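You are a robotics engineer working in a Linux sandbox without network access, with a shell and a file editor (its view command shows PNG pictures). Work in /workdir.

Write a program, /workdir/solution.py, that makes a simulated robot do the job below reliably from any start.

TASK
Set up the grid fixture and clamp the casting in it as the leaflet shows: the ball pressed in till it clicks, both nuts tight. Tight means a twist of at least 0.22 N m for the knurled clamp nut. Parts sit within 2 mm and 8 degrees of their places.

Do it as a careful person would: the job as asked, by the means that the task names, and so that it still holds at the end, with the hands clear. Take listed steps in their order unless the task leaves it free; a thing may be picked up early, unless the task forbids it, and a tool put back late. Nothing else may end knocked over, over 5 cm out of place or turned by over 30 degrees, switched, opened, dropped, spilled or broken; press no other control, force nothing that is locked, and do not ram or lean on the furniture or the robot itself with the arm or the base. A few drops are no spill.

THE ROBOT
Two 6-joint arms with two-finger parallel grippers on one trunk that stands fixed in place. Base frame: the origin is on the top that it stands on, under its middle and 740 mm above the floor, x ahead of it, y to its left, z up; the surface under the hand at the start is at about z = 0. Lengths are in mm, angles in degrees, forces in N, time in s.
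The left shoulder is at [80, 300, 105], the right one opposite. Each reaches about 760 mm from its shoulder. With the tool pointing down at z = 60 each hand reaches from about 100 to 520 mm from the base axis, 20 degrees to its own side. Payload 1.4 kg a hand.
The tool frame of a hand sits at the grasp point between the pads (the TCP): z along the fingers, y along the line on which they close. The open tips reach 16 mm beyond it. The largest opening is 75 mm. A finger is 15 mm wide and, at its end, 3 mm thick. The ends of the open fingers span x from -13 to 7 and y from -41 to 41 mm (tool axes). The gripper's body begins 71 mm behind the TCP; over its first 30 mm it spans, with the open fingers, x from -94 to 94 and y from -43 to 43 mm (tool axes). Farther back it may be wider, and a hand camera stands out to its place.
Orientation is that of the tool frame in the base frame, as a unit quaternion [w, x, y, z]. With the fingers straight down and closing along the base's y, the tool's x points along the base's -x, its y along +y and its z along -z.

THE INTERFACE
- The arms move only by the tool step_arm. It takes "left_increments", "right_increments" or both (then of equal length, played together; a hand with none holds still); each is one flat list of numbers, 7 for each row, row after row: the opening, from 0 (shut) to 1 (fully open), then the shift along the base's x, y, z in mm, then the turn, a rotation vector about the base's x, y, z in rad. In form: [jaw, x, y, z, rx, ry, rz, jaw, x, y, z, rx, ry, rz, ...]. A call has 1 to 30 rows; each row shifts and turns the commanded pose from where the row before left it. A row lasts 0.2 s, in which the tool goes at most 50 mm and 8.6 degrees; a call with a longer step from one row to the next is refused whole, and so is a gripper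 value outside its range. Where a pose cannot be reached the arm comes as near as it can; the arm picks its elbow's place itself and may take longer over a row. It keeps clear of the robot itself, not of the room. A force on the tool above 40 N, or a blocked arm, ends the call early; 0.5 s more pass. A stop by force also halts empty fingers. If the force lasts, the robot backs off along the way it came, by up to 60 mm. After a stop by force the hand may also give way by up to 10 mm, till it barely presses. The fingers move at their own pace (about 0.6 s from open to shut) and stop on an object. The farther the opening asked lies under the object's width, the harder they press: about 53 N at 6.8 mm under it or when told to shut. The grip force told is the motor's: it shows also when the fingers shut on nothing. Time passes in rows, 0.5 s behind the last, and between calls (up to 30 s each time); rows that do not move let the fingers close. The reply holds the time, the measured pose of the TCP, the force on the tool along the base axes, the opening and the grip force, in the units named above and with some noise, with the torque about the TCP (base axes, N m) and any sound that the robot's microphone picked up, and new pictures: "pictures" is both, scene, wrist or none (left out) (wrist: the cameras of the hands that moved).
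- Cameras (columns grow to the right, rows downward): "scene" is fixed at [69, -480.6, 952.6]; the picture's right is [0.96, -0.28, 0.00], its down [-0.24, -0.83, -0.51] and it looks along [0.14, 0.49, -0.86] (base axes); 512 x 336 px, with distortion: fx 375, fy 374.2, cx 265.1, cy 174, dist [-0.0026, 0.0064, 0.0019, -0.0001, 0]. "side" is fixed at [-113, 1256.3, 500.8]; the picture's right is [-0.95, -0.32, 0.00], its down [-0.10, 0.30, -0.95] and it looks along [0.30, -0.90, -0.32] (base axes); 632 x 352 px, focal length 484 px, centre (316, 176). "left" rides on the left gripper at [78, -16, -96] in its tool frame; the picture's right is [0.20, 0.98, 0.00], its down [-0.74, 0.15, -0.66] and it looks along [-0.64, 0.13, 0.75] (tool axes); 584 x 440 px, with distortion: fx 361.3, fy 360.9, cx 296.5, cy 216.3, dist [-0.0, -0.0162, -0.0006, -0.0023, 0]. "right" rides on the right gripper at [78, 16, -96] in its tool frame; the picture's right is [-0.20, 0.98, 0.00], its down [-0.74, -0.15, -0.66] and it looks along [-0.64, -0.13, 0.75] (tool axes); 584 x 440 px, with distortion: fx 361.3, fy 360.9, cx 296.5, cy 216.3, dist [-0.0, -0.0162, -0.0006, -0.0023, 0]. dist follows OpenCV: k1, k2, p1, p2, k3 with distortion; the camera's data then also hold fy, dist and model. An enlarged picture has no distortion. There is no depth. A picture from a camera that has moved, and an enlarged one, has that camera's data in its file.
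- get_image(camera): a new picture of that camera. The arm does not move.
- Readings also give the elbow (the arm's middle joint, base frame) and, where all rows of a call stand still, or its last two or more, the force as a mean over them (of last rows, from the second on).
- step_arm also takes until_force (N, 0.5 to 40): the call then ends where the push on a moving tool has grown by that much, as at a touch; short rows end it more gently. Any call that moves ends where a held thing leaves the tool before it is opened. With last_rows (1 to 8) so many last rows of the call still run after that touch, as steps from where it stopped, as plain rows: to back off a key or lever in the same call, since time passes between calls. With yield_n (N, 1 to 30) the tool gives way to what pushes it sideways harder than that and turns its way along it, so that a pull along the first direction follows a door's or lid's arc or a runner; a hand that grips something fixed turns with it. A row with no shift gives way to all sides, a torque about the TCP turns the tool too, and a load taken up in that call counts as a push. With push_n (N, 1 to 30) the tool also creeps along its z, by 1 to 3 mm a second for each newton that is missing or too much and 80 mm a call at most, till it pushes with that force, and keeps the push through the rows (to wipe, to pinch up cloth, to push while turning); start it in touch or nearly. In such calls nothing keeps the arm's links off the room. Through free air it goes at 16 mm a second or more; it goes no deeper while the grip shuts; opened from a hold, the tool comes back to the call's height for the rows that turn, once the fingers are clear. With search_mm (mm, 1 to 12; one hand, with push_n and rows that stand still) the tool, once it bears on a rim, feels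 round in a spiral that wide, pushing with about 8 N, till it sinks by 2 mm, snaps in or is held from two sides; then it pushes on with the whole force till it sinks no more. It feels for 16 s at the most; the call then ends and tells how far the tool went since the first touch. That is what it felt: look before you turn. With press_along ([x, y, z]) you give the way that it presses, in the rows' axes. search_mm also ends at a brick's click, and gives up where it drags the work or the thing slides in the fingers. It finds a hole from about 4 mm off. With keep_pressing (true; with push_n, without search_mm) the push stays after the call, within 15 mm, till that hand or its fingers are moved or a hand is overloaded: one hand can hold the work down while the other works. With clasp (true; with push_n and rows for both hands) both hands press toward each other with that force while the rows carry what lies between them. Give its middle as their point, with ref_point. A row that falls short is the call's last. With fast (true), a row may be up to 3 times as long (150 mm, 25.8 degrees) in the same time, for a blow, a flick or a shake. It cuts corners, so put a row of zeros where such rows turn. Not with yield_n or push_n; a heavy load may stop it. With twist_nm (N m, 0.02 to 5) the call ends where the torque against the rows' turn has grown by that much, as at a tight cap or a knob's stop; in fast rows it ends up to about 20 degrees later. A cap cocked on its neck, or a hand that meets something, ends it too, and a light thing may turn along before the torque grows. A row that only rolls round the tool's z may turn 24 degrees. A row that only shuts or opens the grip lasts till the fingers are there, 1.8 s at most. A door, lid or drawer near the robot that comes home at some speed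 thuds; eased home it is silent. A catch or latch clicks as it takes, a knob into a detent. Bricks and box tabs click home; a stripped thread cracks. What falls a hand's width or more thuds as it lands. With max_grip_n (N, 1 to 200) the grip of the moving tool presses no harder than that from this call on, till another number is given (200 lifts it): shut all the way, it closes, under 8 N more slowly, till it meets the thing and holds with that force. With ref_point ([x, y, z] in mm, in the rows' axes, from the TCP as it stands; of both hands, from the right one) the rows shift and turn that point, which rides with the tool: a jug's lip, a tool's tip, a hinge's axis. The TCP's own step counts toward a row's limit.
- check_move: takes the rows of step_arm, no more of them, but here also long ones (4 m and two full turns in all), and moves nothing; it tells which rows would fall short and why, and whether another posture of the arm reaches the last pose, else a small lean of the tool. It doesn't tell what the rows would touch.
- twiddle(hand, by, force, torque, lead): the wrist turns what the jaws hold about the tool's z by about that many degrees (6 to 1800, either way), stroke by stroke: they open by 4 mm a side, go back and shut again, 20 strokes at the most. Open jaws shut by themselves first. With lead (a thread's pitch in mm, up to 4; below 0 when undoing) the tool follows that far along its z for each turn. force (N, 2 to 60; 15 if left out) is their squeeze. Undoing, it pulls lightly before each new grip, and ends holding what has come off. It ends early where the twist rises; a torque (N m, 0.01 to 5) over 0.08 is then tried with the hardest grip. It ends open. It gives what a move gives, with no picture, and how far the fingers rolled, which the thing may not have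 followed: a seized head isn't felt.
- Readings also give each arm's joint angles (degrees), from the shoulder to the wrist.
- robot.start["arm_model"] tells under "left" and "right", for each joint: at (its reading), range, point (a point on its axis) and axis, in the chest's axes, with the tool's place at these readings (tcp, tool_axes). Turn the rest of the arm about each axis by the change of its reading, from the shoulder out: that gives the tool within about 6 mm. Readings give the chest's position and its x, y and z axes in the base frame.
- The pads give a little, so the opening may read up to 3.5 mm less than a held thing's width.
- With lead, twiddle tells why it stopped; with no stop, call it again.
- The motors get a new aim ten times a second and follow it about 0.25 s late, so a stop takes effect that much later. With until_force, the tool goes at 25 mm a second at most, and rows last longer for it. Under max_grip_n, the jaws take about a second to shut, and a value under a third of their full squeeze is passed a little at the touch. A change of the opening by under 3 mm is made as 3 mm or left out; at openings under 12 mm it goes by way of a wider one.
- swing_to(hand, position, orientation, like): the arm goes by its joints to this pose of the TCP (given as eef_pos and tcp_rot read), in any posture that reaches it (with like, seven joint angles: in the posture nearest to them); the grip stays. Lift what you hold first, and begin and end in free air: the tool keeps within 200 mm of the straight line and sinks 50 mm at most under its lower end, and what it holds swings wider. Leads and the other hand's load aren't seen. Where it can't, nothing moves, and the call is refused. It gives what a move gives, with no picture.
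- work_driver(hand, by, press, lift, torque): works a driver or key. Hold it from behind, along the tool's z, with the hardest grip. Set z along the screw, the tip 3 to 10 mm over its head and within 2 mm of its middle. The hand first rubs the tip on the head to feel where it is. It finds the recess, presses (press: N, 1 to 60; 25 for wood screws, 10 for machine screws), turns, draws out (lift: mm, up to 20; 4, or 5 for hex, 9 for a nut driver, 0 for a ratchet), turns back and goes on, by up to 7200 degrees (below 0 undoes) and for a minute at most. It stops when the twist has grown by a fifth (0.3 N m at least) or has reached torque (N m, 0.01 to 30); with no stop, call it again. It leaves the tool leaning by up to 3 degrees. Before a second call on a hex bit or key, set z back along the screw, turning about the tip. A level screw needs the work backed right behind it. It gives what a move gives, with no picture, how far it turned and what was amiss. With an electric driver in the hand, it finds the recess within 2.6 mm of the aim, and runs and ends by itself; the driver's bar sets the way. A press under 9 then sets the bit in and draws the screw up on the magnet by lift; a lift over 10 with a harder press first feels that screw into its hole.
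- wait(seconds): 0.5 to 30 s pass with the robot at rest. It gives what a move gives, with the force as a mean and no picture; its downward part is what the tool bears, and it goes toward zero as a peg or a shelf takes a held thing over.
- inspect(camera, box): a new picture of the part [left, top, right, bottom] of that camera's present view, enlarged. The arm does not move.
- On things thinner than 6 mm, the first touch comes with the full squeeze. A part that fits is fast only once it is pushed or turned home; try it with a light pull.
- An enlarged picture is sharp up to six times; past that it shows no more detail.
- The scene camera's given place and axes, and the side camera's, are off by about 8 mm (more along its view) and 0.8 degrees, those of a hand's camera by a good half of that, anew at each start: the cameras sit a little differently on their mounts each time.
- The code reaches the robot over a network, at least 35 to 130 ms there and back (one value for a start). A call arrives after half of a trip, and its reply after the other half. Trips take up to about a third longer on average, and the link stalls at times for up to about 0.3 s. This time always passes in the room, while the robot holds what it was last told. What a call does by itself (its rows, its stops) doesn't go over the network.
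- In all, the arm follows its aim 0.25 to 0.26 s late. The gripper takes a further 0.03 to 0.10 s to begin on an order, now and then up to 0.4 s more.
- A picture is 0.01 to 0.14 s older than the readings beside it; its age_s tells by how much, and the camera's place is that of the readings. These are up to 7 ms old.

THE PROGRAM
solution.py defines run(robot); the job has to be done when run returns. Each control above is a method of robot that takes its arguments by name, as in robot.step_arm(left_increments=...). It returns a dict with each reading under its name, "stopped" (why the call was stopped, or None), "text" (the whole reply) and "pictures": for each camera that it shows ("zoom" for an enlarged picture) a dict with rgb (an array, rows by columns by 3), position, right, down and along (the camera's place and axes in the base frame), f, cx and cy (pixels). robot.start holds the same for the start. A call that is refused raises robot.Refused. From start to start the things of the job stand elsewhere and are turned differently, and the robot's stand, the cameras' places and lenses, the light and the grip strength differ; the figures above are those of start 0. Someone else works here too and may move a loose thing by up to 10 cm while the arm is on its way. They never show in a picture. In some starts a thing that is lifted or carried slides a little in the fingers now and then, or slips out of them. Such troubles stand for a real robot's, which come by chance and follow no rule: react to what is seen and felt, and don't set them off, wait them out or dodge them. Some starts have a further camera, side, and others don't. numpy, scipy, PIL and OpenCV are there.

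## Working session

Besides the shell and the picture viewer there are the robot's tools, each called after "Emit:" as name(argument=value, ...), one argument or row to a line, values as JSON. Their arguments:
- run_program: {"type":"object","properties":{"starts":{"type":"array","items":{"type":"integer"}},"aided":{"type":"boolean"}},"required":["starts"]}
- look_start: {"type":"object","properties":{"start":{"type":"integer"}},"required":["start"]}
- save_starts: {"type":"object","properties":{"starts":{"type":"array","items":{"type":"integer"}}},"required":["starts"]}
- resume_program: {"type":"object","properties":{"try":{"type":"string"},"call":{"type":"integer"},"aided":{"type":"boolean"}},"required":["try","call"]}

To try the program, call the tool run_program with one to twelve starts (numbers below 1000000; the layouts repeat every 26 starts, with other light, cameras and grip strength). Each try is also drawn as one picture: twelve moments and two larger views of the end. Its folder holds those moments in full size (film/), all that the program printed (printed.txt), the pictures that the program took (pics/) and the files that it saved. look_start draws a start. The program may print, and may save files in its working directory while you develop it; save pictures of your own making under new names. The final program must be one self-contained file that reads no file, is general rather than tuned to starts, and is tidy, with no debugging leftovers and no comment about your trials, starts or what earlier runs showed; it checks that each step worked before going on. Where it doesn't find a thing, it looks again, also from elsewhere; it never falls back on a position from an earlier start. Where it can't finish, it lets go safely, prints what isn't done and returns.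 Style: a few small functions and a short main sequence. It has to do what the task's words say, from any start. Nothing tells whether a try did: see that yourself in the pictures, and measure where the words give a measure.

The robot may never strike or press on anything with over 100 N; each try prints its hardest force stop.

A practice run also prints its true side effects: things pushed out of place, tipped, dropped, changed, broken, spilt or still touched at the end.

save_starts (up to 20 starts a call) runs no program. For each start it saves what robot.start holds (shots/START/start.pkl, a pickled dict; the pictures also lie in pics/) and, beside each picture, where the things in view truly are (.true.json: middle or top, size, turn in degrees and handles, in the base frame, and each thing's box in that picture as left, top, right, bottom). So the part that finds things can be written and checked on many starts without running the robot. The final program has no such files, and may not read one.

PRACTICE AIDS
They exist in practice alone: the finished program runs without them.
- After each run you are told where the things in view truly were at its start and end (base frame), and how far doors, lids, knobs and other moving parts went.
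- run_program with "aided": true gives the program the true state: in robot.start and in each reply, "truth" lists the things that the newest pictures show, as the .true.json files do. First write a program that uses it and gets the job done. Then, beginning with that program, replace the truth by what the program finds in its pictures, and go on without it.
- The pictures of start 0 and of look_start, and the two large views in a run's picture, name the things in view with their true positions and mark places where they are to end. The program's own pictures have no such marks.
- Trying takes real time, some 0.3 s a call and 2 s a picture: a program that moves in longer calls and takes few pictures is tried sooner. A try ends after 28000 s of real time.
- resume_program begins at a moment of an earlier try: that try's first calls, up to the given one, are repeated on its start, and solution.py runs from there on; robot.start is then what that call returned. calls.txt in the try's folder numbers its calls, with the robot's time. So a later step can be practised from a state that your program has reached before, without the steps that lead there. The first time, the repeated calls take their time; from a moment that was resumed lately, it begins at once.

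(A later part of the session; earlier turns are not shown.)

```bash
cd /workdir/dev && ls && wc -l src/* && cat src/00_head* src/10_shapes* src/20_parts*
```

```text
base0.py
base1.py
build.py
c17_1.pkl
c17_11.pkl
c17_12.pkl
c17_13.pkl
c17_14.pkl
c17_16.pkl
c17_17.pkl
c17_5.pkl
c17_7.pkl
c17_8.pkl
cal0.pkl
cal_all.pkl
coll.py
coll1.log
coll2.log
cu_025_start1.pkl
cu_025_start10.pkl
cu_025_start11.pkl
cu_025_start2.pkl
cu_025_start4.pkl
cu_025_start5.pkl
cu_025_start6.pkl
cu_025_start7.pkl
cu_025_start9.pkl
cu_030_start11.pkl
cu_030_start12.pkl
cu_030_start3.pkl
cu_031_start17.pkl
cu_031_start28.pkl
cu_031_start36.pkl
cu_031_start40.pkl
d17.py
det_1.pkl
det_11.pkl
det_12.pkl
det_13.pkl
det_14.pkl
det_16.pkl
det_17.pkl
det_5.pkl
det_7.pkl
det_8.pkl
e1_.py
e2_.py
ed.py
exp
fake.py
fit0.py
fit1.py
fit2.py
g_031_start16.pkl
g_031_start17.pkl
g_032_start17.pkl
grab.py
ideal.py
kin0.py
kin1.py
lib.py
m10.pkl
mont.py
o1.txt
o2.txt
off.py
pnp0.py
pv.py
rec.py
sm.py
src
src_v1
src_v2
src_v3
src_v4
src_v5
src_v6
src_v7
t1.py
t10.py
t11.py
t12.py
t13.py
t14.py
t15.py
t16.py
t17.py
t18.py
t19.py
t2.py
t20.py
t21.py
t22.py
t23.py
t24.py
t25.py
t26.py
t27.py
t28.py
t29.py
t3.py
t30.py
t31.py
t32.py
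t33.py
t34.py
t35.py
t36.py
t37.py
t38.py
t39.py
t4.py
t40.py
t41.py
t42.py
t43.py
t44.py
t45.py
t46.py
t47.py
t48.py
t49.py
t5.py
t50.py
t51.py
t52.py
t53.py
t54.py
t55.py
t56.py
t57.py
t58.py
t59.py
t6.py
t60.py
t61.py
t62.py
t63.py
t64.py
t65.py
t66.py
t67.py
t7.py
t8.py
t9.py
v.png
w_1.pkl
w_11.pkl
w_12.pkl
w_13.pkl
w_14.pkl
w_16.pkl
w_17.pkl
w_5.pkl
w_7.pkl
w_8.pkl
   82 src/00_head.py
  133 src/10_shapes.py
  135 src/20_parts.py
  151 src/30_picture.py
  148 src/40_kin.py
   56 src/50_plate.py
   77 src/55_spot.py
  194 src/60_arm.py
  245 src/70_cell.py
  124 src/80_plan.py
  204 src/85_carry.py
  143 src/90_job.py
 1692 total
"""Sets up the grid fixture and clamps the casting in it, in the leaflet's order.

The plate's hole grid calibrates both arms. Every part is measured in the hand
camera before it is gripped, again in the fingers, and once more in its place.
Poses are 4 x 4 matrices, lengths mm and angles radians; the table is z = 0.
"""
import itertools
from contextlib import suppress
from copy import copy
from dataclasses import dataclass, field, replace

import cv2
import numpy as np
from scipy.spatial.transform import Rotation

DEG = np.pi / 180
Y, Z = np.eye(3)[1:]
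CHANCE = np.random.default_rng(0)


class Trouble(Exception):
    """A step did not work."""


# ---------------------------------------------------------------- geometry

def shift(*offset):
    offset = np.asarray(offset[0] if len(offset) == 1 else offset, float)
    pose = np.tile(np.eye(4), offset.shape[:-1] + (1, 1))
    pose[..., :3, 3] = offset
    return pose


def turn(axis, angle):
    """Rotation about the x (0), y (1) or z (2) axis; takes arrays of angles."""
    pose = np.tile(np.eye(4), np.shape(angle) + (1, 1))
    i, j = (axis + 1) % 3, (axis + 2) % 3
    pose[..., i, i] = pose[..., j, j] = np.cos(angle)
    pose[..., j, i] = np.sin(angle)
    pose[..., i, j] = -np.sin(angle)
    return pose


def motion(twist):
    """Pose from a shift and a rotation vector."""
    pose = shift(twist[:3])
    pose[:3, :3] = Rotation.from_rotvec(twist[3:]).as_matrix()
    return pose


def difference(pose, origin):
    """The shift and rotation vector, in the outer frame, that lead from origin to pose."""
    rotation = Rotation.from_matrix(pose[:3, :3] @ origin[:3, :3].T)
    return np.r_[pose[:3, 3] - origin[:3, 3], rotation.as_rotvec()]


def nudged(pose, twist):
    """The inverse of difference."""
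    return shift(pose[:3, 3]) @ motion(twist) @ shift(-pose[:3, 3]) @ pose


def apply(pose, points):
    return np.asarray(points, float) @ np.swapaxes(pose[..., :3, :3], -1, -2) + (
        pose[..., None, :3, 3] if pose.ndim > 2 else pose[:3, 3])


def unit(vector):
    return vector / (np.linalg.norm(vector, axis=-1, keepdims=True) + 1e-12)


def heading(vector):
    return np.arctan2(vector[1], vector[0])


def wrapped(angle):
    return (angle + np.pi) % (2 * np.pi) - np.pi


inv, norm = np.linalg.inv, np.linalg.norm
DOWN = turn(1, np.pi)


# ---------------------------------------------------------------- shapes

FAR = 40.0


class Solid:
    """A convex body between two polygons, with the paint that the camera sees."""

    def __init__(self, low, high, paint):
        self.rings, self.paint = np.array([low, high], float), paint
        self.points = self.rings.reshape(-1, 3)
        self.centre, self.top = self.points.mean(0), self.points[:, 2].max()
        self.radius = norm(self.points - self.centre, axis=1).max()
        low, high = self.rings
        sides = np.cross(np.roll(low + high, -1, 0) - low - high, high - low)
        caps = [np.cross(ring[1] - ring[0], ring[2] - ring[1]) for ring in self.rings]
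        anchors = np.vstack([low, low[:1], high[:1]])
        normals = unit(np.vstack([sides, *caps]))
        self.normals = normals * np.sign(((anchors - self.centre) * normals).sum(1))[:, None]
        self.offsets = (anchors * self.normals).sum(1)

    def edges(self, eye):
        """The ends of the edges that face the eye, and whether each is on the outline."""
        lit = self.normals @ eye > self.offsets
        sides, (low, high) = lit[:-2], self.rings
        starts = np.vstack([low, high, low])
        ends = np.vstack([np.roll(low, -1, 0), np.roll(high, -1, 0), high])
        outline = np.r_[sides != lit[-2], sides != lit[-1], sides != np.roll(sides, 1)]
        crease = np.r_[sides & lit[-2], sides & lit[-1], np.zeros(len(low), bool)]
        keep = outline | crease
        return starts[keep], ends[keep], outline[keep]

    def hides(self, points, eye, grow=0.0):
        rate = (eye - points) @ self.normals.T + 1e-12
        limit = (self.offsets + grow - points @ self.normals.T) / rate
        enter = np.where(rate < 0, limit, 0).max(1)
        return np.maximum(enter, 0) < np.where(rate > 0, limit, 1).min(1)

    def moved(self, pose):
        return Solid(*apply(pose, self.rings), self.paint)

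    def painted(self, paint):
        twin = copy(self)
        twin.paint = paint
        return twin

    def distance(self, points):
        """At least how far the hull of the points lies outside; they run along the last axis but one."""
        return ((points @ self.normals.T).min(-2) - self.offsets).max(-1)


class Sphere(Solid):
    """A steel ball on the z axis."""

    def __init__(self, radius, z):
        super().__init__(circle(0.8 * radius, z - 0.6 * radius), circle(0.8 * radius, z + 0.6 * radius), "steel")

    def edges(self, eye):
        axes = np.linalg.svd([eye - self.centre])[2]
        ring = self.centre + circle(self.radius, 0) @ axes[::-1]
        return ring, np.roll(ring, -1, 0), np.ones(len(ring), bool)


def gaps_between(solids, poses, obstacles):
    """For each pose of the solids, the least gap to an obstacle, up to FAR."""
    gaps, backs = np.full(len(poses), FAR), inv(poses)
    for solid in solids:
        centres, points = apply(poses, [solid.centre]), apply(poses, solid.points)
        for other in obstacles:
            near = other.distance(centres) - solid.radius < gaps
            if near.any():
                gap = np.maximum(other.distance(points[near]), solid.distance(apply(backs[near], other.points)))
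                gaps[near] = np.minimum(gaps[near], gap)
    return gaps


def circle(radius, z, at=(0, 0), count=36):
    angles = np.arange(count) * 2 * np.pi / count
    return np.c_[at[0] + radius * np.cos(angles), at[1] + radius * np.sin(angles), [z] * count]


def rod(radius, low, high, paint="unseen", at=(0, 0), top_radius=None):
    count = 12 if paint == "unseen" else 36
    return Solid(circle(radius, low, at, count), circle(top_radius or radius, high, at, count), paint)


def prism(outline, low, high, paint="unseen"):
    return Solid(*[np.c_[outline, [z] * len(outline)] for z in (low, high)], paint)


def box(half_x, half_y, low, high, at=(0, 0)):
    return prism(np.array([(1, 1), (-1, 1), (-1, -1), (1, -1)]) * (half_x, half_y) + at, low, high)


def spot(radius, z, paint, at=(0, 0), count=24):
    """A round mark, such as a hole, on a face that looks up."""
    return circle(radius, z, at, count), paint


@dataclass
class Shape:
    solids: list
    spots: list = field(default_factory=list)

    def bare(self):
        """The same without paint, to be told from a background of its own colour."""
        return Shape([solid.painted("steel") for solid in self.solids], self.spots)

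    def edge_points(self, eye, screens, spacing):
        """Points on the visible edges, their tangents, a point inside for each, and the paint."""
        groups = []
        for solid in self.solids:
            starts, ends, outline = solid.edges(eye)
            crease = "unseen" if solid.paint in ("unseen", "finger") else "steel"
            groups.append((starts, ends, solid.centre, np.where(outline, solid.paint, crease)))
        for ring, paint in self.spots:
            if eye[2] > ring[0, 2]:
                groups.append((ring, np.roll(ring, -1, 0), ring.mean(0), np.full(len(ring), paint)))
        starts, ends, paints = (np.concatenate([group[i] for group in groups]) for i in (0, 1, 3))
        insides = np.vstack([np.tile(group[2], (len(group[0]), 1)) for group in groups])
        counts = np.ceil(norm(ends - starts, axis=1) / spacing).astype(int)
        index = np.repeat(np.arange(len(counts)), counts)
        share = (np.arange(len(index)) - (np.cumsum(counts) - counts)[index] + 0.5) / counts[index]
        points = starts[index] + share[:, None] * (ends - starts)[index]
        seen = paints[index] != "unseen"
        for solid in self.solids:
            seen[seen] = ~solid.hides(points[seen], eye, -0.1)
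        for solid in screens:
            seen[seen] = ~solid.hides(points[seen], eye, 0.7)
        index = index[seen]
        return points[seen], unit(ends - starts)[index], insides[index], paints[index]


# ---------------------------------------------------------------- the things

PITCH, TOP, SHANK = 30.0, 22.0, 14.0
RINGS = {"yellow": [(-2, 0), (0, -1), (2, 0)], "blue": [(-1, 1), (1, 1)],
         "red": [(-4, 0), (4, 0)], "green": [(3, -2)]}
STUDS, STUD_TOP = [(-3, 0), (3, 0)], 42.0
HOLES = np.array([(i, j) for i in range(-4, 5) for j in range(-2, 3) if (i, j) not in STUDS])
PLATE = Shape([box(140, 80, -TOP, 0), box(162, 11, -TOP, -13)]
              + [rod(4.2, 0, STUD_TOP, at=PITCH * np.array(at)) for at in STUDS],
              [spot(5.1, 0, "dark", at, 16) for at in PITCH * HOLES])
TABLE, BLOCK = box(2000, 2000, -200, 0), box(95, 46, 0, 18)
WALL, CLUTTER = box(2000, 200, -TOP, 900, (0, 610)), box(2000, 2000, 0, 85)
STANDS = [rod(62, 0, 70), rod(45, 0, 600, at=(-15, 0))] + [
    solid for at in ((60, 300), (60, -300))
    for solid in (box(37, 101, 0, 8, at), rod(42, 0, 60, at=at), rod(55, 60, 160, at=at))]
UPPER_ARM, FOREARM = box(38, 40, -264, 30), box(60, 40, -30, 275, (-30, 0))
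WRIST = box(65, 32, -215, -135, (-32, 0))


def tent(half_width):
    """A standing card such as the leaflet; its foot lies along x and it leans towards y."""
    return Solid(box(half_width, 100, 0, 1, (0, 100)).rings[0],
                 box(half_width, 35, 270, 271, (0, 165)).rings[0], "unseen")


@dataclass(eq=False)
class Kind:
    """A sort of part. Its frame's z is up and its origin lies on the face that it is seated on."""
    name: str
    paint: str
    shape: Shape
    hull: list
    leans: tuple       # the degrees by which it may be tipped over when it rests on the bench
    places: list       # its poses on the plate
    width: float       # across its axis
    grip: tuple        # the point between the fingertips
    entry: float       # how far above its place it first meets something
    round: bool = True

    @property
    def rests(self):
        points = np.vstack([solid.points for solid in self.shape.solids])
        return [shift(0, 0, -apply(pose, points)[:, 2].min()) @ pose for pose in turn(1, DEG * np.array(self.leans))]

    @property
    def ends(self):
        return self.hull[0].points[:, 2].min(), self.hull[-1].top

    def span(self, grip):
        """The part's width between the fingers; grip is the tool in the part's frame."""
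        return self.width if abs(grip[2, 1]) < 0.5 else np.ptp(self.ends)

    def opening(self, grip):
        """The least opening that is safe round the part."""
        return self.span(grip) + (18 if self is STRAP else 8)


def peg(name, paint, radius, height, head, leans=(0, 90)):
    """A part with a steel shank for a ringed hole, a painted body and a steel head."""
    top = max(solid.top for solid in head) + 3 * (paint == "green")
    solids = [rod(4, -SHANK, 1 - SHANK, "steel", top_radius=5), rod(5, 1 - SHANK, 0, "steel"),
              rod(radius, 0, height, paint), *head]
    return Kind(name, paint, Shape(solids), [rod(5, -SHANK, 0), rod(radius, 0, top)], leans,
                [shift(PITCH * i, PITCH * j, 0) for i, j in RINGS[paint]], 2 * radius, (0, 0, 7), SHANK)


def mirrored(half):
    return half + [(x, -y) for x, y in half[::-1]]


FLANGE = [(y, x) for x, y in mirrored([(-41, 18), (-13, 71), (13, 71), (41, 38)])]
BAR = mirrored([(-41, 12), (22, 12), (34, 6)])
PAD = peg("rest pad", "yellow", 11, 11.2, [rod(8.3, 11.2, 13.7, "steel")], (0, 90, 180, 67, 124))
PIN = peg("locating pin", "blue", 9, 13, [rod(4, 13, 24.5, "steel"), rod(4, 24.5, 27, "steel", top_radius=1.5)])
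POST = peg("heel post", "red", 9, 21, [rod(4, 21, 27, "steel"), rod(4, 27, 29, "steel", top_radius=2.7)])
BALL = peg("tooling ball", "green", 9, 12.2, [rod(3.6, 12.2, 19, "steel"), Sphere(8, 26)])
CASTING = Kind("casting", "dark",
               Shape([prism(FLANGE, 0, 8, "dark"), rod(22, 8, 26, "dark")],
                     [spot(15, 26, "dark"), spot(21.8, 26, "bright", count=36)]
                     + [spot(radius, 8, paint, (x, 30)) for x in (-30, 30)
                        for radius, paint in ((4.4, "dark"), (8.2, "bright"))]),
               [prism(FLANGE, 0, 8), rod(22, 8, 26)], (0,), [shift(0, 0, 14)], 44, (0, 0, 16), 13, False)
STRAP = Kind("strap clamp", "dark",
             Shape([prism(BAR, 0, 12, "dark")], [spot(4.6, 12, "dark", (x, 0)) for x in (-30, 0)]),
             [prism(BAR, 0, 12)], (0,), [shift(-90, 0, 21), shift(90, 0, 21) @ turn(2, np.pi)],
             24, (-10, 0, 7), STUD_TOP - 21, False)
NUT = Kind("clamp nut", "brass",
           Shape([rod(9.9, 0, 8.5, "brass"), rod(15.8, 8.5, 19.3, "brass")], [spot(4.3, 20, "dark")]),
           [rod(16, 0, 20)], (0, 90, 180, 54), [shift(-90, 0, 40), shift(90, 0, 40)], 32, (0, 0, 14), STUD_TOP - 40)
PEGS = [PAD, PIN, POST, BALL]
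KINDS = PEGS + [CASTING, STRAP, NUT]


@dataclass(eq=False)
class Part:
    kind: Kind
    pose: np.ndarray
    support: float = 0.0
    place: np.ndarray = None  # on the plate, once the part is seated
    done: bool = False        # seen in its place, and pressed in or tightened if need be

    @property
    def seated(self):
        return self.place is not None

    @property
    def body(self):
        return apply(self.pose, self.kind.grip)

    @property
    def hull(self):
        return [solid.moved(self.pose) for solid in self.kind.hull]


def fingers(width):
    """The two fingers in the tool frame."""
    solids = []
    for side in (1, -1):
        rings = [[(x, side * (width / 2 + y), z) for x, y in
                  ((front, inner), (front, outer), (back, outer), (back, inner))]
                 for z, back, front, inner, outer in
                 ((16, -6, 6.5, 0, 3), (-9, -28, 7, 0.7, 7.5), (-40, -55, 7.5, 1.7, 18),
                  (-49, -75, 7.5, 2, 21), (-53, -95, 7.5, 2, 22))]
        solids += [Solid(low, high, "unseen" if low[0][2] < 0 else "finger")
                   for low, high in zip(rings, rings[1:])]
    return solids


def hand(side, width):
    """The fingers, the gripper's body, its motor and the camera on its stalk."""
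    return fingers(width) + [box(51, max(42, width / 2 + 22), -86, -53, (-44, 0)),
                             rod(30, -200, -86, at=(-44, 0)), box(55, 10, -127, -100, (30, -10 * side)),
                             rod(16, -121, -91, at=(87, -18 * side))]
```

```bash
cd /workdir/dev && cat src/30_picture* src/40_kin* src/50_plate*
```

```text
# ---------------------------------------------------------------- pictures

HUES = {"red": (358, 22, 0.36), "yellow": (52, 15, 0.38), "brass": (54, 16, 0.36),
        "blue": (216, 22, 0.36), "green": (136, 24, 0.3), "wood": (35, 15, 0.24)}
BENCH = np.array([0.87, 1.0, 0.89])


def greyness(rgb):
    """From -1 for the bench's green to 1 for steel, paper and black."""
    return np.clip((0.045 - np.log(rgb + 4) @ np.float32([-0.5, 1, -0.5])) / 0.035, -1, 1)


def likeness(rgb, paint):
    """How well colours fit a paint: from 0 to 1 for a hue, else by their brightness."""
    if paint not in HUES:
        brightness = 1.5 * np.log(rgb.sum(-1) + 20)
        return brightness if paint == "bright" else 0.2 * greyness(rgb) - brightness
    hsv = cv2.cvtColor(np.ascontiguousarray(rgb, np.float32), cv2.COLOR_RGB2HSV)
    hue, width, saturation = HUES[paint]
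    off = np.abs((hsv[..., 0] - hue + 180) % 360 - 180)
    chroma = hsv[..., 1] * hsv[..., 2] / (hsv[..., 2] + 4)
    return np.clip((width - off) / 8 + 0.5, 0, 1) * np.clip((chroma - saturation) / 0.16 + 0.5, 0, 1)


def balance(rgb):
    """The gains that give the green bench its known colour."""
    colours = rgb.reshape(-1, 3) + 1.0
    colours = colours[colours[:, 1] > 60] / colours[colours[:, 1] > 60, 1:2]
    return BENCH / np.median(colours[(colours[:, 0] < 0.97) & (colours.sum(1) < 2.86)], 0)


class Picture:
    """An undistorted, colour-balanced picture with the camera's pose and the solids in its way."""

    def __init__(self, data, gains):
        self.pose, self.screens, self.focal = np.eye(4), [], data["f"]
        self.lens = np.array([[data["f"], 0, data["cx"] - 0.5],
                              [0, data.get("fy", data["f"]), data["cy"] - 0.5], [0, 0, 1]])
        rgb = data["rgb"].astype(np.float32)
        self.size = np.array(rgb.shape[1::-1])
        if data.get("dist") is not None:
            maps = cv2.initUndistortRectifyMap(self.lens, np.array(data["dist"], float), None,
                                               self.lens, tuple(self.size), cv2.CV_32FC1)
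            rgb = cv2.remap(rgb, *maps, cv2.INTER_LINEAR, borderMode=cv2.BORDER_REPLICATE)
        self.rgb = cv2.GaussianBlur(rgb * np.float32(gains), (0, 0), 0.6)

    @property
    def eye(self):
        return self.pose[:3, 3]

    def project(self, points):
        local = (points - self.eye) @ self.pose[:3, :3] @ self.lens.T
        return local[..., :2] / np.maximum(local[..., 2:], 1.0)

    def on_level(self, pixels, z):
        """Where the rays through these pixels meet the height z."""
        pixels = np.asarray(pixels, float)
        rays = np.concatenate([pixels, np.ones(pixels.shape[:-1] + (1,))], -1)
        rays = rays @ inv(self.lens).T @ self.pose[:3, :3].T
        return self.eye + rays * (z - self.eye[2]) / np.minimum(rays[..., 2:], -1e-3)

    def holds(self, pixels, border=2):
        return ((pixels > border) & (pixels < self.size - 1 - border)).all(-1)

    def shows(self, points, screens, border=3):
        """Whether these points are in plain view, near enough and not seen too flatly."""
        rays = self.eye - points
        seen = self.holds(self.project(points), border) & (norm(rays, axis=-1) < np.minimum(540, 1.8 * rays[..., 2]))
        for solid in self.screens + screens:
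            seen[seen] = ~solid.hides(points[seen], self.eye, 5)
        return seen

    def sample(self, pixels):
        return cv2.remap(self.rgb, np.float32(pixels), None, cv2.INTER_LINEAR,
                         borderMode=cv2.BORDER_REPLICATE)

    def scale(self, point):
        """Pixels to a millimetre at this point."""
        return self.focal / max((point - self.eye) @ self.pose[:3, 2], 1.0)

    def grain(self, point):
        """The finest detail worth looking for at this point, in mm."""
        return max(1 / self.scale(point), 0.22)


@dataclass
class Fit:
    pose: np.ndarray
    support: float = 0.0       # the share of the model's edges that the picture bears out
    count: int = 0
    weight: np.ndarray = None  # the inverse covariance of a nudge of the pose


def find_edges(picture, shape, pose, reach):
    """How many grains the picture's edges lie outside the model's, and how a nudge moves those."""
    back = inv(pose)
    screens = [solid.moved(back) for solid in picture.screens]
    grain = picture.grain(pose[:3, 3])
    points, tangents, insides, paints = shape.edge_points(apply(back, picture.eye), screens, 3.5 * grain)
    pixel = grain * picture.scale(pose[:3, 3])
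    points, tangents, insides = apply(pose, points), tangents @ pose[:3, :3].T, apply(pose, insides)
    pixels = picture.project(points)
    normals = unit(picture.project(points + 0.1 * tangents) - pixels) @ [[0, 1], [-1, 0]]
    normals *= np.sign(((pixels - picture.project(insides)) * normals).sum(1))[:, None]
    keep = picture.holds(pixels, 4)
    if keep.sum() < 12:
        return None
    points, pixels, normals, paints = points[keep], pixels[keep], normals[keep], paints[keep]
    steps = np.arange(-np.ceil(reach) - 3, np.ceil(reach) + 4)
    colours = picture.sample(pixels[:, None] + normals[:, None] * steps[:, None] * pixel)
    slope = norm(colours[:, 3:-1] - colours[:, 1:-3], axis=2)
    score = np.sqrt(slope / (colours[:, 2:-2].sum(2) + 60))
    for paint in set(paints) - {"steel"}:
        fits = likeness(colours[paints == paint], paint)
        score[paints == paint] *= np.clip(1.5 * (fits[:, :-4] - fits[:, 4:]), 0, 1)
    before, middle, after = slope[:, :-2], slope[:, 1:-1], slope[:, 2:]
    score = score[:, 1:-1] * ((middle >= before) & (middle > after))
    best = (np.arange(len(score)), (score / (1 + (steps[3:-3] / reach) ** 2)).argmax(1))
    bend = np.minimum((before - 2 * middle + after)[best], -1e-6)
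    gaps = steps[3:-3][best[1]] + np.clip(0.5 * (before - after)[best] / bend, -0.5, 0.5)
    trust = np.clip(score[best] / 0.15 - 0.7, 0, 1) * np.where(paints == "steel", 0.4, 1.0)
    along = np.stack([((picture.project(points + 0.01 * axis) - pixels) * normals).sum(1) / 0.01 / pixel
                      for axis in np.eye(3)], 1)
    return gaps, np.c_[along, np.cross(points - pose[:3, 3], along)], trust, paints


def fit_pose(picture, shape, guess, slack, reach=3.0, axes=np.eye(4)):
    """Moves a shape onto its edges in the picture, starting within reach mm of them.

    slack tells how far the guess may be off: three shifts and three turns, in these axes.
    """
    axes = np.kron(np.eye(2), axes[:3, :3])
    pose, stiffness = guess, axes @ np.diag(np.array(slack, float) ** -2) @ axes.T
    first = np.clip(reach / picture.grain(guess[:3, 3]), 2.5, 45)
    for reach in np.r_[np.geomspace(first, 2.5, 5), 2]:
        edges = find_edges(picture, shape, pose, reach)
        if edges is None:
            return Fit(guess)
        gaps, rates, trust, paints = edges
        step, spread = np.zeros(6), 0.25 * reach
        for _ in range(4):
            share = trust / (1 + ((gaps - rates @ step) / (2 * spread)) ** 2) ** 2
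            weighted = rates.T * share / spread ** 2 * min(1, 60 / len(gaps))
            step = np.linalg.solve(weighted @ rates + stiffness,
                                   weighted @ gaps - stiffness @ difference(pose, guess))
        pose = nudged(pose, step)
    met = trust * (np.abs(gaps - rates @ step) < 1.1)
    support = met.sum() / np.where(paints == "steel", 0.4, 1.0).sum()
    return Fit(pose, support, int((met > 0.3).sum()), weighted @ rates)


# ---------------------------------------------------------------- kinematics

LIMITS = DEG * np.array([[-145, -88, 30, -88, -80, -118], [145, 118, 175, 88, 80, 118]])
# An arm's errors: its base (5), joint zeros, joint play, joint sag and camera mount (6 each).
ERROR_SIZES = np.r_[[3] * 3, [1.2 * DEG] * 2, DEG * np.array([2, 1.5, 1.5, 3, 2, 3]),
                    [0.12 * DEG] * 6, [0.4 * DEG] * 6, [4] * 3, [0.5 * DEG] * 3]


def shoulder(side):
    return np.array([60, 300 * side, 105.0])


def links(side, q):
    """The frames of the elbow, the wrist and the tool."""
    elbow = shift(shoulder(side)) @ turn(2, q[..., 0]) @ shift(20, 0, 0)
    elbow = elbow @ turn(1, q[..., 1]) @ shift(0, 0, 264)
    wrist = elbow @ turn(1, q[..., 2]) @ shift(-60, 0, 245) @ turn(1, q[..., 3]) @ shift(0, 0, 74)
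    return elbow, wrist, wrist @ turn(0, q[..., 4]) @ turn(2, q[..., 5]) @ shift(44, 0, 166.3)


def joints_for(side, tool, stretch=0.99):
    """The joint angles that give a tool pose; NaN beyond the arm's length."""
    x, y, z = np.moveaxis((tool @ [-44, 0, -166.3, 1])[..., :3] - shoulder(side), -1, 0)
    yaw = np.arctan2(y, x)
    local = turn(2, -yaw) @ tool
    pitch = np.arctan2(local[..., 0, 2], local[..., 2, 2]) % (2 * np.pi)
    out, up = np.hypot(x, y) - 20 - 74 * np.sin(pitch), z - 74 * np.cos(pitch)
    forearm = np.hypot(60, 245)
    cosine = (out ** 2 + up ** 2 - 264 ** 2 - forearm ** 2) / (2 * 264 * forearm)
    bend = np.arccos(np.where(np.abs(cosine) < stretch, cosine, np.nan))
    lift = np.arctan2(out, up) - np.arctan2(forearm * np.sin(bend), 264 + forearm * cosine)
    bend = bend + np.arctan2(60, 245)
    return np.stack([yaw, lift, bend, pitch - lift - bend, np.arcsin(np.clip(-local[..., 1, 2], -1, 1)),
                     np.arctan2(local[..., 1, 0], local[..., 1, 1])], -1)


def joint_room(q):
    """How far the joints are from their limits and from bringing the wrist over the shoulder."""
    out = 20 + np.sin(np.cumsum(q[..., 1:4], -1) - [0, 0.24, 0]) @ [264, 252, 74]
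    room = np.minimum(q - LIMITS[0], LIMITS[1] - q).min(-1)
    return np.nan_to_num(np.minimum(room, (out - 70) / 300), nan=-1.0)


def nominal_mount(side):
    mount = shift(78.2, -16.3 * side, -96.4)
    mount[:3, :3] = Rotation.from_matrix([[0.2032 * side, -0.7386, -0.6428],
                                          [0.9791, 0.1534 * side, 0.1333 * side],
                                          [0, -0.6565, 0.7544]]).as_matrix()
    return mount


def true_base(side, errors):
    tilt = turn(0, errors[..., 3]) @ turn(1, errors[..., 4])
    return shift(shoulder(side) + errors[..., :3]) @ tilt @ shift(-shoulder(side))


def joint_errors(errors, q, lead=0.0):
    """True less read joint angles; lead tells which way each motor was last driven."""
    slopes = np.sin(np.cumsum(q[..., 1:4], -1) - [0, 0.24, 0])
    none = np.zeros(q.shape[:-1])
    load = np.stack([none, 0.7 * (slopes[..., 0] + slopes[..., 1]), slopes[..., 1], slopes[..., 2],
                     np.sin(q[..., 4]), none], -1)
    return errors[..., 5:11] + errors[..., 11:17] * lead + errors[..., 17:23] * load


def true_tool(side, errors, q, lead=0.0):
    return true_base(side, errors) @ links(side, q + joint_errors(errors, q, lead))[2]


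def true_mount(side, errors):
    tilt = turn(0, errors[..., 26]) @ turn(1, errors[..., 27]) @ turn(2, errors[..., 28])
    return nominal_mount(side) @ shift(errors[..., 23:26]) @ tilt


def small_twists(poses):
    """Shift and rotation vector of poses that lie near the identity."""
    spin = (poses - np.swapaxes(poses, -1, -2))[..., [2, 0, 1], [1, 2, 0]] / 2
    return np.concatenate([poses[..., :3, 3], spin], -1)


def in_camera(picture, fit, noise):
    """A fit as the camera's pose in the thing's frame, with a matrix that whitens its error."""
    back = picture.pose[:3, :3].T
    lever = np.cross(np.eye(3), picture.eye - fit.pose[:3, 3]).T
    rates = np.block([[back, back @ lever], [0 * back, back]])
    spread = rates @ inv(fit.weight + np.diag([1e-3] * 3 + [1] * 3)) @ rates.T
    return inv(fit.pose) @ picture.pose, np.linalg.cholesky(inv(spread + np.diag(noise) ** 2)).T


class Calibration:
    """Both arms' errors and the plate's place, fitted to views of the plate."""

    NOISE = np.array([0.35] * 3 + [0.08 * DEG] * 3)

    def __init__(self):
        self.values, self.plate_known = np.zeros(2 * len(ERROR_SIZES) + 3), False
        self.sizes = np.r_[ERROR_SIZES, ERROR_SIZES, 100, 100, 1]
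        self.priors, self.views = self.values.copy(), {1: [], -1: []}

    def errors(self, side, values=None):
        values = self.values if values is None else values
        return values[..., :len(ERROR_SIZES)] if side > 0 else values[..., len(ERROR_SIZES):-3]

    def plate(self, values=None):
        values = self.values if values is None else values
        return shift(values[..., -3:] * [1, 1, 0] + TOP * Z) @ turn(2, values[..., -1])

    def place(self, picture):
        """Gives a picture its camera's pose, as now reckoned."""
        errors = self.errors(picture.side)
        picture.tool = true_tool(picture.side, errors, *picture.joints)
        picture.pose = picture.tool @ true_mount(picture.side, errors)
        picture.screens = [solid.moved(picture.tool) for solid in fingers(picture.width)]
        return picture

    def add_view(self, picture, fit):
        if not self.plate_known:
            self.values[-3:] = self.priors[-3:] = *fit.pose[:2, 3], heading(fit.pose[:, 0])
            self.plate_known = True
        self.views[picture.side].append((*picture.joints, *in_camera(picture, fit, self.NOISE)))
        self.solve()

    def pin_plate(self):
        """Keeps the plate where it is now reckoned, so that places found so far stay valid."""
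        self.priors[-3:], self.sizes[-3:] = self.values[-3:], (0.01, 0.01, 1e-4)

    def misfits(self, values):
        """Whitened errors, six to an observation, for each row of values."""
        rows, values = [], values[:, None]
        for side in (1, -1):
            if self.views[side]:
                errors = self.errors(side, values)
                q, lead, seen, whiten = map(np.array, zip(*self.views[side]))
                off = inv(self.plate(values) @ seen) @ true_tool(side, errors, q, lead) @ true_mount(side, errors)
                rows.append((whiten @ small_twists(off)[..., None])[..., 0])
        return np.concatenate(rows, 1)

    def solve(self):
        steps = np.diag(self.sizes * 1e-3)
        for _ in range(2):
            misfits = self.misfits(self.values + np.vstack([0 * steps[0], steps]))
            sizes = norm(misfits[0], axis=1, keepdims=True)
            misfits = (misfits / np.hypot(1, sizes / max(5, 2 * np.median(sizes)))).reshape(len(misfits), -1)
            rates = (misfits[1:] - misfits[0]) / 1e-3
            pull = rates @ misfits[0] + (self.values - self.priors) / self.sizes
            self.values = self.values - self.sizes * np.linalg.solve(rates @ rates.T + np.eye(len(rates)), pull)


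# ---------------------------------------------------------------- finding the plate

def dark_holes(picture):
    """The middles of dark ellipses in the picture, and the colour of the ring round each."""
    value = picture.rgb.max(2)
    around = cv2.morphologyEx(value, cv2.MORPH_CLOSE, np.ones((41, 41), np.uint8))
    middles, rings = [], []
    for outline in cv2.findContours(np.uint8(value < 0.62 * around), cv2.RETR_LIST, cv2.CHAIN_APPROX_NONE)[0]:
        if len(outline) < 10 or not picture.holds(outline, 1).all():
            continue
        middle, (short, long), _ = cv2.fitEllipse(outline)
        if short > max(2, 0.3 * long) and abs(cv2.contourArea(outline) / (np.pi / 4 * short * long) - 1) < 0.08:
            colours = picture.sample(middle + 2.1 * (outline - np.array(middle)))
            fits = [paint for paint in RINGS if likeness(colours, paint).mean() > 0.4]
            middles.append(middle)
            rings.append(fits[0] if fits else "")
    return np.array(middles).reshape(-1, 2), np.array(rings, str)


def grow_grid(flat, rings, cells, seed):
    """Spreads a guess of the holes' grid cells out from a seed; gives the matches."""
    paints = np.array([next((p for p in RINGS if tuple(hole) in RINGS[p]), "") for hole in HOLES])
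    for radius, limit in ((1.6, 0.3), (2.5, 0.3), (4, 0.25), (9, 0.2), (9, 0.1)):
        gaps = norm(cells[:, None] - HOLES, axis=2)
        nearest = gaps.argmin(1)
        good = (gaps.min(1) < limit) & (norm(cells - seed, axis=1) < radius) & (paints[nearest] == rings)
        if good.sum() < 4 + radius // 2:
            return np.zeros(len(flat), bool), None
        if radius < 3:
            basis = np.c_[flat, np.ones(len(flat))]
            cells = basis @ np.linalg.lstsq(basis[good], HOLES[nearest[good]], rcond=None)[0]
        elif (mapping := cv2.findHomography(flat[good], np.float64(HOLES[nearest[good]]))[0]) is not None:
            cells = cv2.perspectiveTransform(flat[None], mapping)[0]
    return good, HOLES[nearest]


def spot_plate(picture):
    """The plate's pose from its holes and coloured rings alone, or None."""
    pixels, rings = dark_holes(picture)
    flat = picture.on_level(pixels, TOP)[:, :2]
    places = flat @ [1, 1j]
    best, match = 0, None
    for i in np.flatnonzero(rings != ""):
        steps = [step for step in places - places[i] if 0.7 < abs(step) / PITCH < 1.25]
        for step, seed, quarter in itertools.product(steps[:2], RINGS[rings[i]], (1, 1j, -1, -1j)):
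            cells = (places - places[i]) / step * quarter + complex(*seed)
            good, holes = grow_grid(flat, rings, np.c_[cells.real, cells.imag], seed)
            if good.sum() > max(best, 13) and (rings[good] != "").sum() >= 4:
                best, match = good.sum(), (PITCH * np.c_[holes[good], np.zeros(good.sum())], pixels[good])
    if match is None:
        return None
    _, rotation, position = cv2.solvePnP(*match, picture.lens, None, flags=cv2.SOLVEPNP_IPPE)
    pose = picture.pose @ motion(np.r_[position.ravel(), rotation.ravel()])
    return pose if pose[2, 2] > 0.95 else None
```

```bash
cd /workdir/dev && cat src/55_spot* src/60_arm*
```

```text
# ---------------------------------------------------------------- finding loose things

STEP = 3.0
CHART = np.stack(np.meshgrid(np.arange(-546, 547, STEP), np.arange(-345, 330, STEP), [-TOP]), -1)[:, :, 0]
STILL = 1e-3  # the slack of what is known not to move


def match_outline(evidence, solid, angles, least):
    """Poses on the chart, best first, where the evidence fills a solid's outline but not the band round it."""
    half, scores = int(solid.radius / STEP) + 6, []
    for angle in angles:
        corners = apply(turn(2, angle), solid.rings[0])[:, :2] / STEP + half
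        inside = cv2.fillConvexPoly(np.zeros((2 * half + 1,) * 2, np.float32), np.int32(16 * corners), 1, shift=4)
        band = cv2.dilate(inside, np.ones((9, 9))) - inside
        scores.append(cv2.filter2D(np.float32(evidence), -1, inside / inside.sum() - band / band.sum(),
                                   borderType=cv2.BORDER_CONSTANT))
    best, angles = np.max(scores, 0), angles[np.argmax(scores, 0)]
    peaks = (best > least) & (best == cv2.dilate(best, np.ones((half, half))))
    return (shift(CHART[peaks]) @ turn(2, angles[peaks]))[np.argsort(-best[peaks])]


def empty_rings(picture, plate):
    """The outlines in the picture of the coloured rings whose hole is seen to be open."""
    outlines = []
    for place in plate @ np.array([place for kind in PEGS for place in kind.places]):
        pixels = picture.project(apply(place, np.array([circle(radius, 0) for radius in (1, 3, 5, 8, 13)])))
        values = picture.sample(pixels).max(2)
        if np.percentile(values[:3], 20) < 0.7 * np.median(values[3]):
            outlines.append(np.int32(pixels[4].round()))
    return outlines


def blobs(picture, paint, blanks):
    """The middles of the patches of this paint, outside the blanks, that are about as large as a small part."""
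    middles = []
    mask = cv2.fillPoly(np.uint8(likeness(picture.rgb, paint) > 0.5), blanks, 0)
    for outline in cv2.findContours(mask, cv2.RETR_EXTERNAL, cv2.CHAIN_APPROX_SIMPLE)[0]:
        moments = cv2.moments(cv2.convexHull(outline))
        middle = np.array([moments["m10"], moments["m01"]]) / max(moments["m00"], 1)
        if 60 < moments["m00"] / picture.scale(picture.on_level(middle, 20)) ** 2 < 1600:
            middles.append(middle)
    return np.reshape(middles, (-1, 2))


def postures(kind, picture, pixel, level):
    """The poses in which a round part could rest at this level, or in a hole, with its body at this pixel."""
    poses = []
    for rest in kind.rests + [np.eye(4)] * int(level == TOP):
        for angle in DEG * np.arange(0, 360, 360 if on_end(rest) else 30):
            pose = shift(0, 0, level) @ turn(2, angle) @ rest
            body = apply(pose, kind.grip)
            poses.append(shift(picture.on_level(pixel, body[2]) - body) @ pose)
    return poses


def on_end(pose):
    return abs(pose[2, 2]) > 0.9


def best_fit(picture, kind, guesses, reach):
    """The part that best bears out one of these guesses, or its reverse; from afar, upright ones are favoured."""
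    if not kind.round:
        points = kind.hull[0].points
        guesses = guesses + [guess @ shift((points.min(0) + points.max(0)) * [1, 1, 0]) @ turn(2, np.pi)
                             for guess in guesses]
    parts = []
    for guess in guesses:
        if kind.round:
            slack = [0.7, STILL, STILL, STILL] if on_end(guess) else [1, 0.05, 0.05, 0.3]
        else:
            slack = [4, 0.1, 0.1, 0.3] if guess[2, 3] > TOP + 3 else [0.7, STILL, STILL, 0.3]
        fit = fit_pose(picture, kind.shape, guess, [6, 6, *slack], reach)
        odd = kind is not BALL and guess[2, 2] < 0.9 and picture.grain(guess[:3, 3]) > 0.3
        parts.append(Part(kind, fit.pose, fit.support * fit.count / (fit.count + 2) - 0.1 * odd))
    return max(parts, key=lambda part: part.support)


# ---------------------------------------------------------------- moving an arm

DITHER = DEG * np.array([0.5, 1, -1, 1, 0.8, 0.5])  # about the joints' dead bands
STIFFNESS = np.array([80, 80, 80, 16, 12, 10])  # of the joints, in N m to a radian
OPEN, HOVER = 75.0, 42.0


def raised(tool, heights):
    return shift(np.multiply.outer(heights, Z)) @ tool


class Arm:
    """One arm: its last readings, its motors' aim and the part that it holds."""

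    def __init__(self, robot, side, calibration):
        self.robot, self.side, self.calibration = robot, side, calibration
        self.name = "left" if side > 0 else "right"
        self.reading, self.opening, self.clicked = robot.start, OPEN, False
        self.part, self.held = None, None  # held is the part's pose in the tool frame
        self.aim, self.rest = self.joints, DEG * np.array([65 * side, -15, 88, 76, 0, 0])
        self.gains = balance(robot.start["pictures"][self.name]["rgb"])

    def read(self, key):
        return np.array(self.reading[f"{self.name}_{key}"], float)

    @property
    def errors(self):
        return self.calibration.errors(self.side)

    @property
    def joints(self):
        pose = shift(self.read("eef_pos"))
        pose[:3, :3] = Rotation.from_quat(np.roll(self.read("tcp_rot"), -1)).as_matrix()
        return joints_for(self.side, pose, 1.0)

    @property
    def lead(self):
        return np.clip((self.aim - self.joints) / (0.3 * DEG), -1, 1)

    @property
    def tool(self):
        return true_tool(self.side, self.errors, self.joints, self.lead)

    @property
    def load(self):
        return [solid.moved(self.held) for solid in self.part.kind.hull] if self.part else []

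    def grips(self, width=None):
        """Whether the fingers are shut on something so wide, or else on the part that they took."""
        width = width or self.part.kind.span(inv(self.held))
        return abs(self.read("grip_width") - width + 0.5) < 3.5 and self.read("grip_force") > 10

    def joints_at(self, tools):
        q = joints_for(self.side, inv(true_base(self.side, self.errors)) @ tools)
        return q - joint_errors(self.errors, q)

    def parked(self):
        """The room that the arm takes at rest, with a margin."""
        elbow, _, tool = links(self.side, self.rest)
        return [box(65, 65, -264, 55).moved(elbow), box(125, 75, -215, 35, (0, 0)).moved(tool),
                box(85, 65, -55, 300, (-30, 0)).moved(elbow @ turn(1, self.rest[2]))]

    def gaps(self, q, obstacles, opening=None, load=None):
        """How far the arm, its hand and its load stay from the obstacles at each row of joint angles."""
        tools, elbows = true_tool(self.side, self.errors, q), links(self.side, q)[0]
        solids = hand(self.side, opening or self.opening) + (self.load if load is None else load)
        return np.min([gaps_between(solids, tools, obstacles),
                       gaps_between(solids, inv(elbows) @ tools, [UPPER_ARM]),
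                       gaps_between([WRIST], tools @ shift(-44, 0, 0) @ turn(2, -q[:, 5]), obstacles),
                       gaps_between([FOREARM], elbows @ turn(1, q[:, 2]), obstacles)], 0)

    def call(self, control, **arguments):
        try:
            self.reading = {**self.reading, **getattr(self.robot, control)(**arguments)}
        except self.robot.Refused as refusal:
            raise Trouble(f"the {self.name} arm refused: {refusal}") from None
        self.clicked |= any(sound in self.reading["text"] for sound in ("snap", "click"))

    def rows(self, stations, step=35.0):
        """Rows of joint angles from the present aim through the stations."""
        rows = [self.aim]
        for q in stations:
            poses = links(self.side, np.linspace(rows[-1], q, 9))[2]
            rates = 8 * np.array([difference(*pair) for pair in zip(poses[1:], poses)])
            count = max(norm(rates[:, :3], axis=1).max() / step, norm(rates[:, 3:], axis=1).max() / (7.5 * DEG))
            rows.extend(np.linspace(rows[-1], q, int(count) + 2)[1:])
        return np.array(rows[1:])

    def increments(self, rows):
        poses = links(self.side, np.vstack([self.aim, rows]))[2]
        steps = [[self.opening / OPEN, *difference(*pair)] for pair in zip(poses[1:], poses)]
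        return {f"{self.name}_increments": np.ravel(steps).tolist()}

    def admits(self, stations):
        """Whether the robot finds that it can pass through these joint angles without meeting itself."""
        rows = np.linspace([self.aim, *stations[:-1]], stations, 30 // len(stations) + 1, axis=1)[:, 1:]
        self.call("check_move", **self.increments(np.vstack(rows)))
        return "fall short" not in self.reading["text"]

    def play(self, rows, exact=True):
        """Steps through rows of joint angles; if exact, it is a trouble to fall short of them."""
        if not np.isfinite(rows).all():
            raise Trouble(f"the {self.name} arm can't reach that far")
        for first in range(0, len(rows), 30):
            self.call("step_arm", pictures="none", **self.increments(rows[first:first + 30]))
            stop, short = self.reading["stopped"], "out of reach" in self.reading["text"]
            self.aim = self.joints if stop or short else rows[first:first + 30][-1]
            if stop or (short and exact):
                raise Trouble(f"the {self.name} arm: {stop or 'a pose was out of reach'}")

    def set_jaws(self, opening):
        self.opening = opening
        self.play(np.array([self.aim] * 4), exact=False)

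    def travel(self, goal, obstacles):
        """Goes to these joint angles, with the arm raised or bent aside as the obstacles need."""
        needed = min(25, self.gaps(np.array([self.aim, goal]), obstacles).min() - 1)
        lifts = np.outer([0, 6, 12, 20, 30], [0, -1, 0, 0, 0, 0])
        sizes = np.outer(np.linspace(8, 30, 80), [0.5, 1, 1, 1, 0.5, 0])
        gap, route = -np.inf, None
        for detour in DEG * np.vstack([lifts, CHANCE.normal(size=(80, 6)) * sizes]):
            ends = np.clip([self.aim + detour, goal + detour], *(LIMITS + [[4 * DEG], [-4 * DEG]]))
            stations = [*ends, goal] if detour.any() else [goal]
            rows = self.rows(stations, 15)
            if joint_room(rows).min() >= min(0, joint_room(self.aim)):
                least = self.gaps(rows, obstacles).min()
                if least > gap and self.admits(stations):
                    gap, route = least, stations
            if gap >= needed:
                break
        if gap < min(needed, 8):
            raise Trouble(f"the {self.name} hand has no free way")
        self.play(self.rows(route + [goal]))

    def glide(self, tools, shake=1.0, tail=8, push=0.0, at=11 * Z):
        """Follows the poses with a tremor that overcomes the joints' friction and dies away at the end.

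        push adds so many newtons straight down at a point of the tool, by way of the joints' springs.
        """
        goals = self.joints_at(np.array(tools))
        heights = (links(self.side, goals[-1] + 1e-3 * np.eye(7, 6))[2] @ np.r_[at, 1])[:, 2]
        goals = goals - np.multiply.outer(push, (heights[:6] - heights[6]) / STIFFNESS)
        shakes = np.r_[[shake] * len(goals), np.linspace(shake, 0.35, tail), 0]
        shakes *= (-1) ** np.arange(len(shakes))
        rows = np.vstack([goals, [goals[-1]] * (tail + 1)]) + shakes[:, None] * DITHER
        self.play(np.vstack([self.rows([goals[0]], 10)[:-1], rows]) if np.isfinite(rows).all() else rows)

    def settle(self, tool, tolerance=np.inf):
        """Comes to rest at a near pose in free air, and takes the rest as the new aim."""
        miss = np.inf
        for _ in range(3):
            self.glide([tool], 1.4, 19)
            last, miss = miss, norm(self.tool[:3, 3] - tool[:3, 3])
            if miss > max(0.6 * last, 6):
                raise Trouble(f"something is in the {self.name} hand's way")
            self.aim = self.joints
            if miss < tolerance:
                break

    def slide(self, tool, start, end, **style):
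        """Glides straight up or down between two heights over a pose."""
        self.glide(raised(tool, np.linspace(start, end, int(abs(end - start) / 5) + 2)[1:]), **style)

    def rise(self):
        """Lifts the hand clear, as far as the arm reaches straight up."""
        tools = raised(self.tool, np.linspace(0, HOVER, 8))
        room = joint_room(self.joints_at(tools))
        self.glide(tools[:max(1, np.cumprod(room >= min(room[0], DEG)).sum())], tail=3)

    def let_go(self, opening):
        self.part = None
        self.set_jaws(min(opening, OPEN))
        self.rise()
        self.aim = self.joints

    def look(self):
        self.call("get_image", camera=self.name)
        return self.picture(self.reading["pictures"][self.name])

    def close_up(self, part):
        """An enlarged picture of a part."""
        whole = self.picture(self.robot.start["pictures"][self.name])
        span = 3 * max(solid.radius for solid in part.kind.hull) + 25
        half = whole.size / 2 * np.clip(span * whole.scale(part.body) / whole.size[1], 1 / 6, 1)
        middle = np.clip(whole.project(part.body), half, whole.size - half)
        self.call("inspect", camera=self.name, box=np.r_[middle - half, middle + half].round().astype(int).tolist())
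        return self.picture(self.reading["pictures"]["zoom"])

    def picture(self, data):
        picture = Picture(data, self.gains)
        picture.side, picture.joints, picture.width = self.side, (self.joints, self.lead), self.read("grip_width")
        return self.calibration.place(picture)
```

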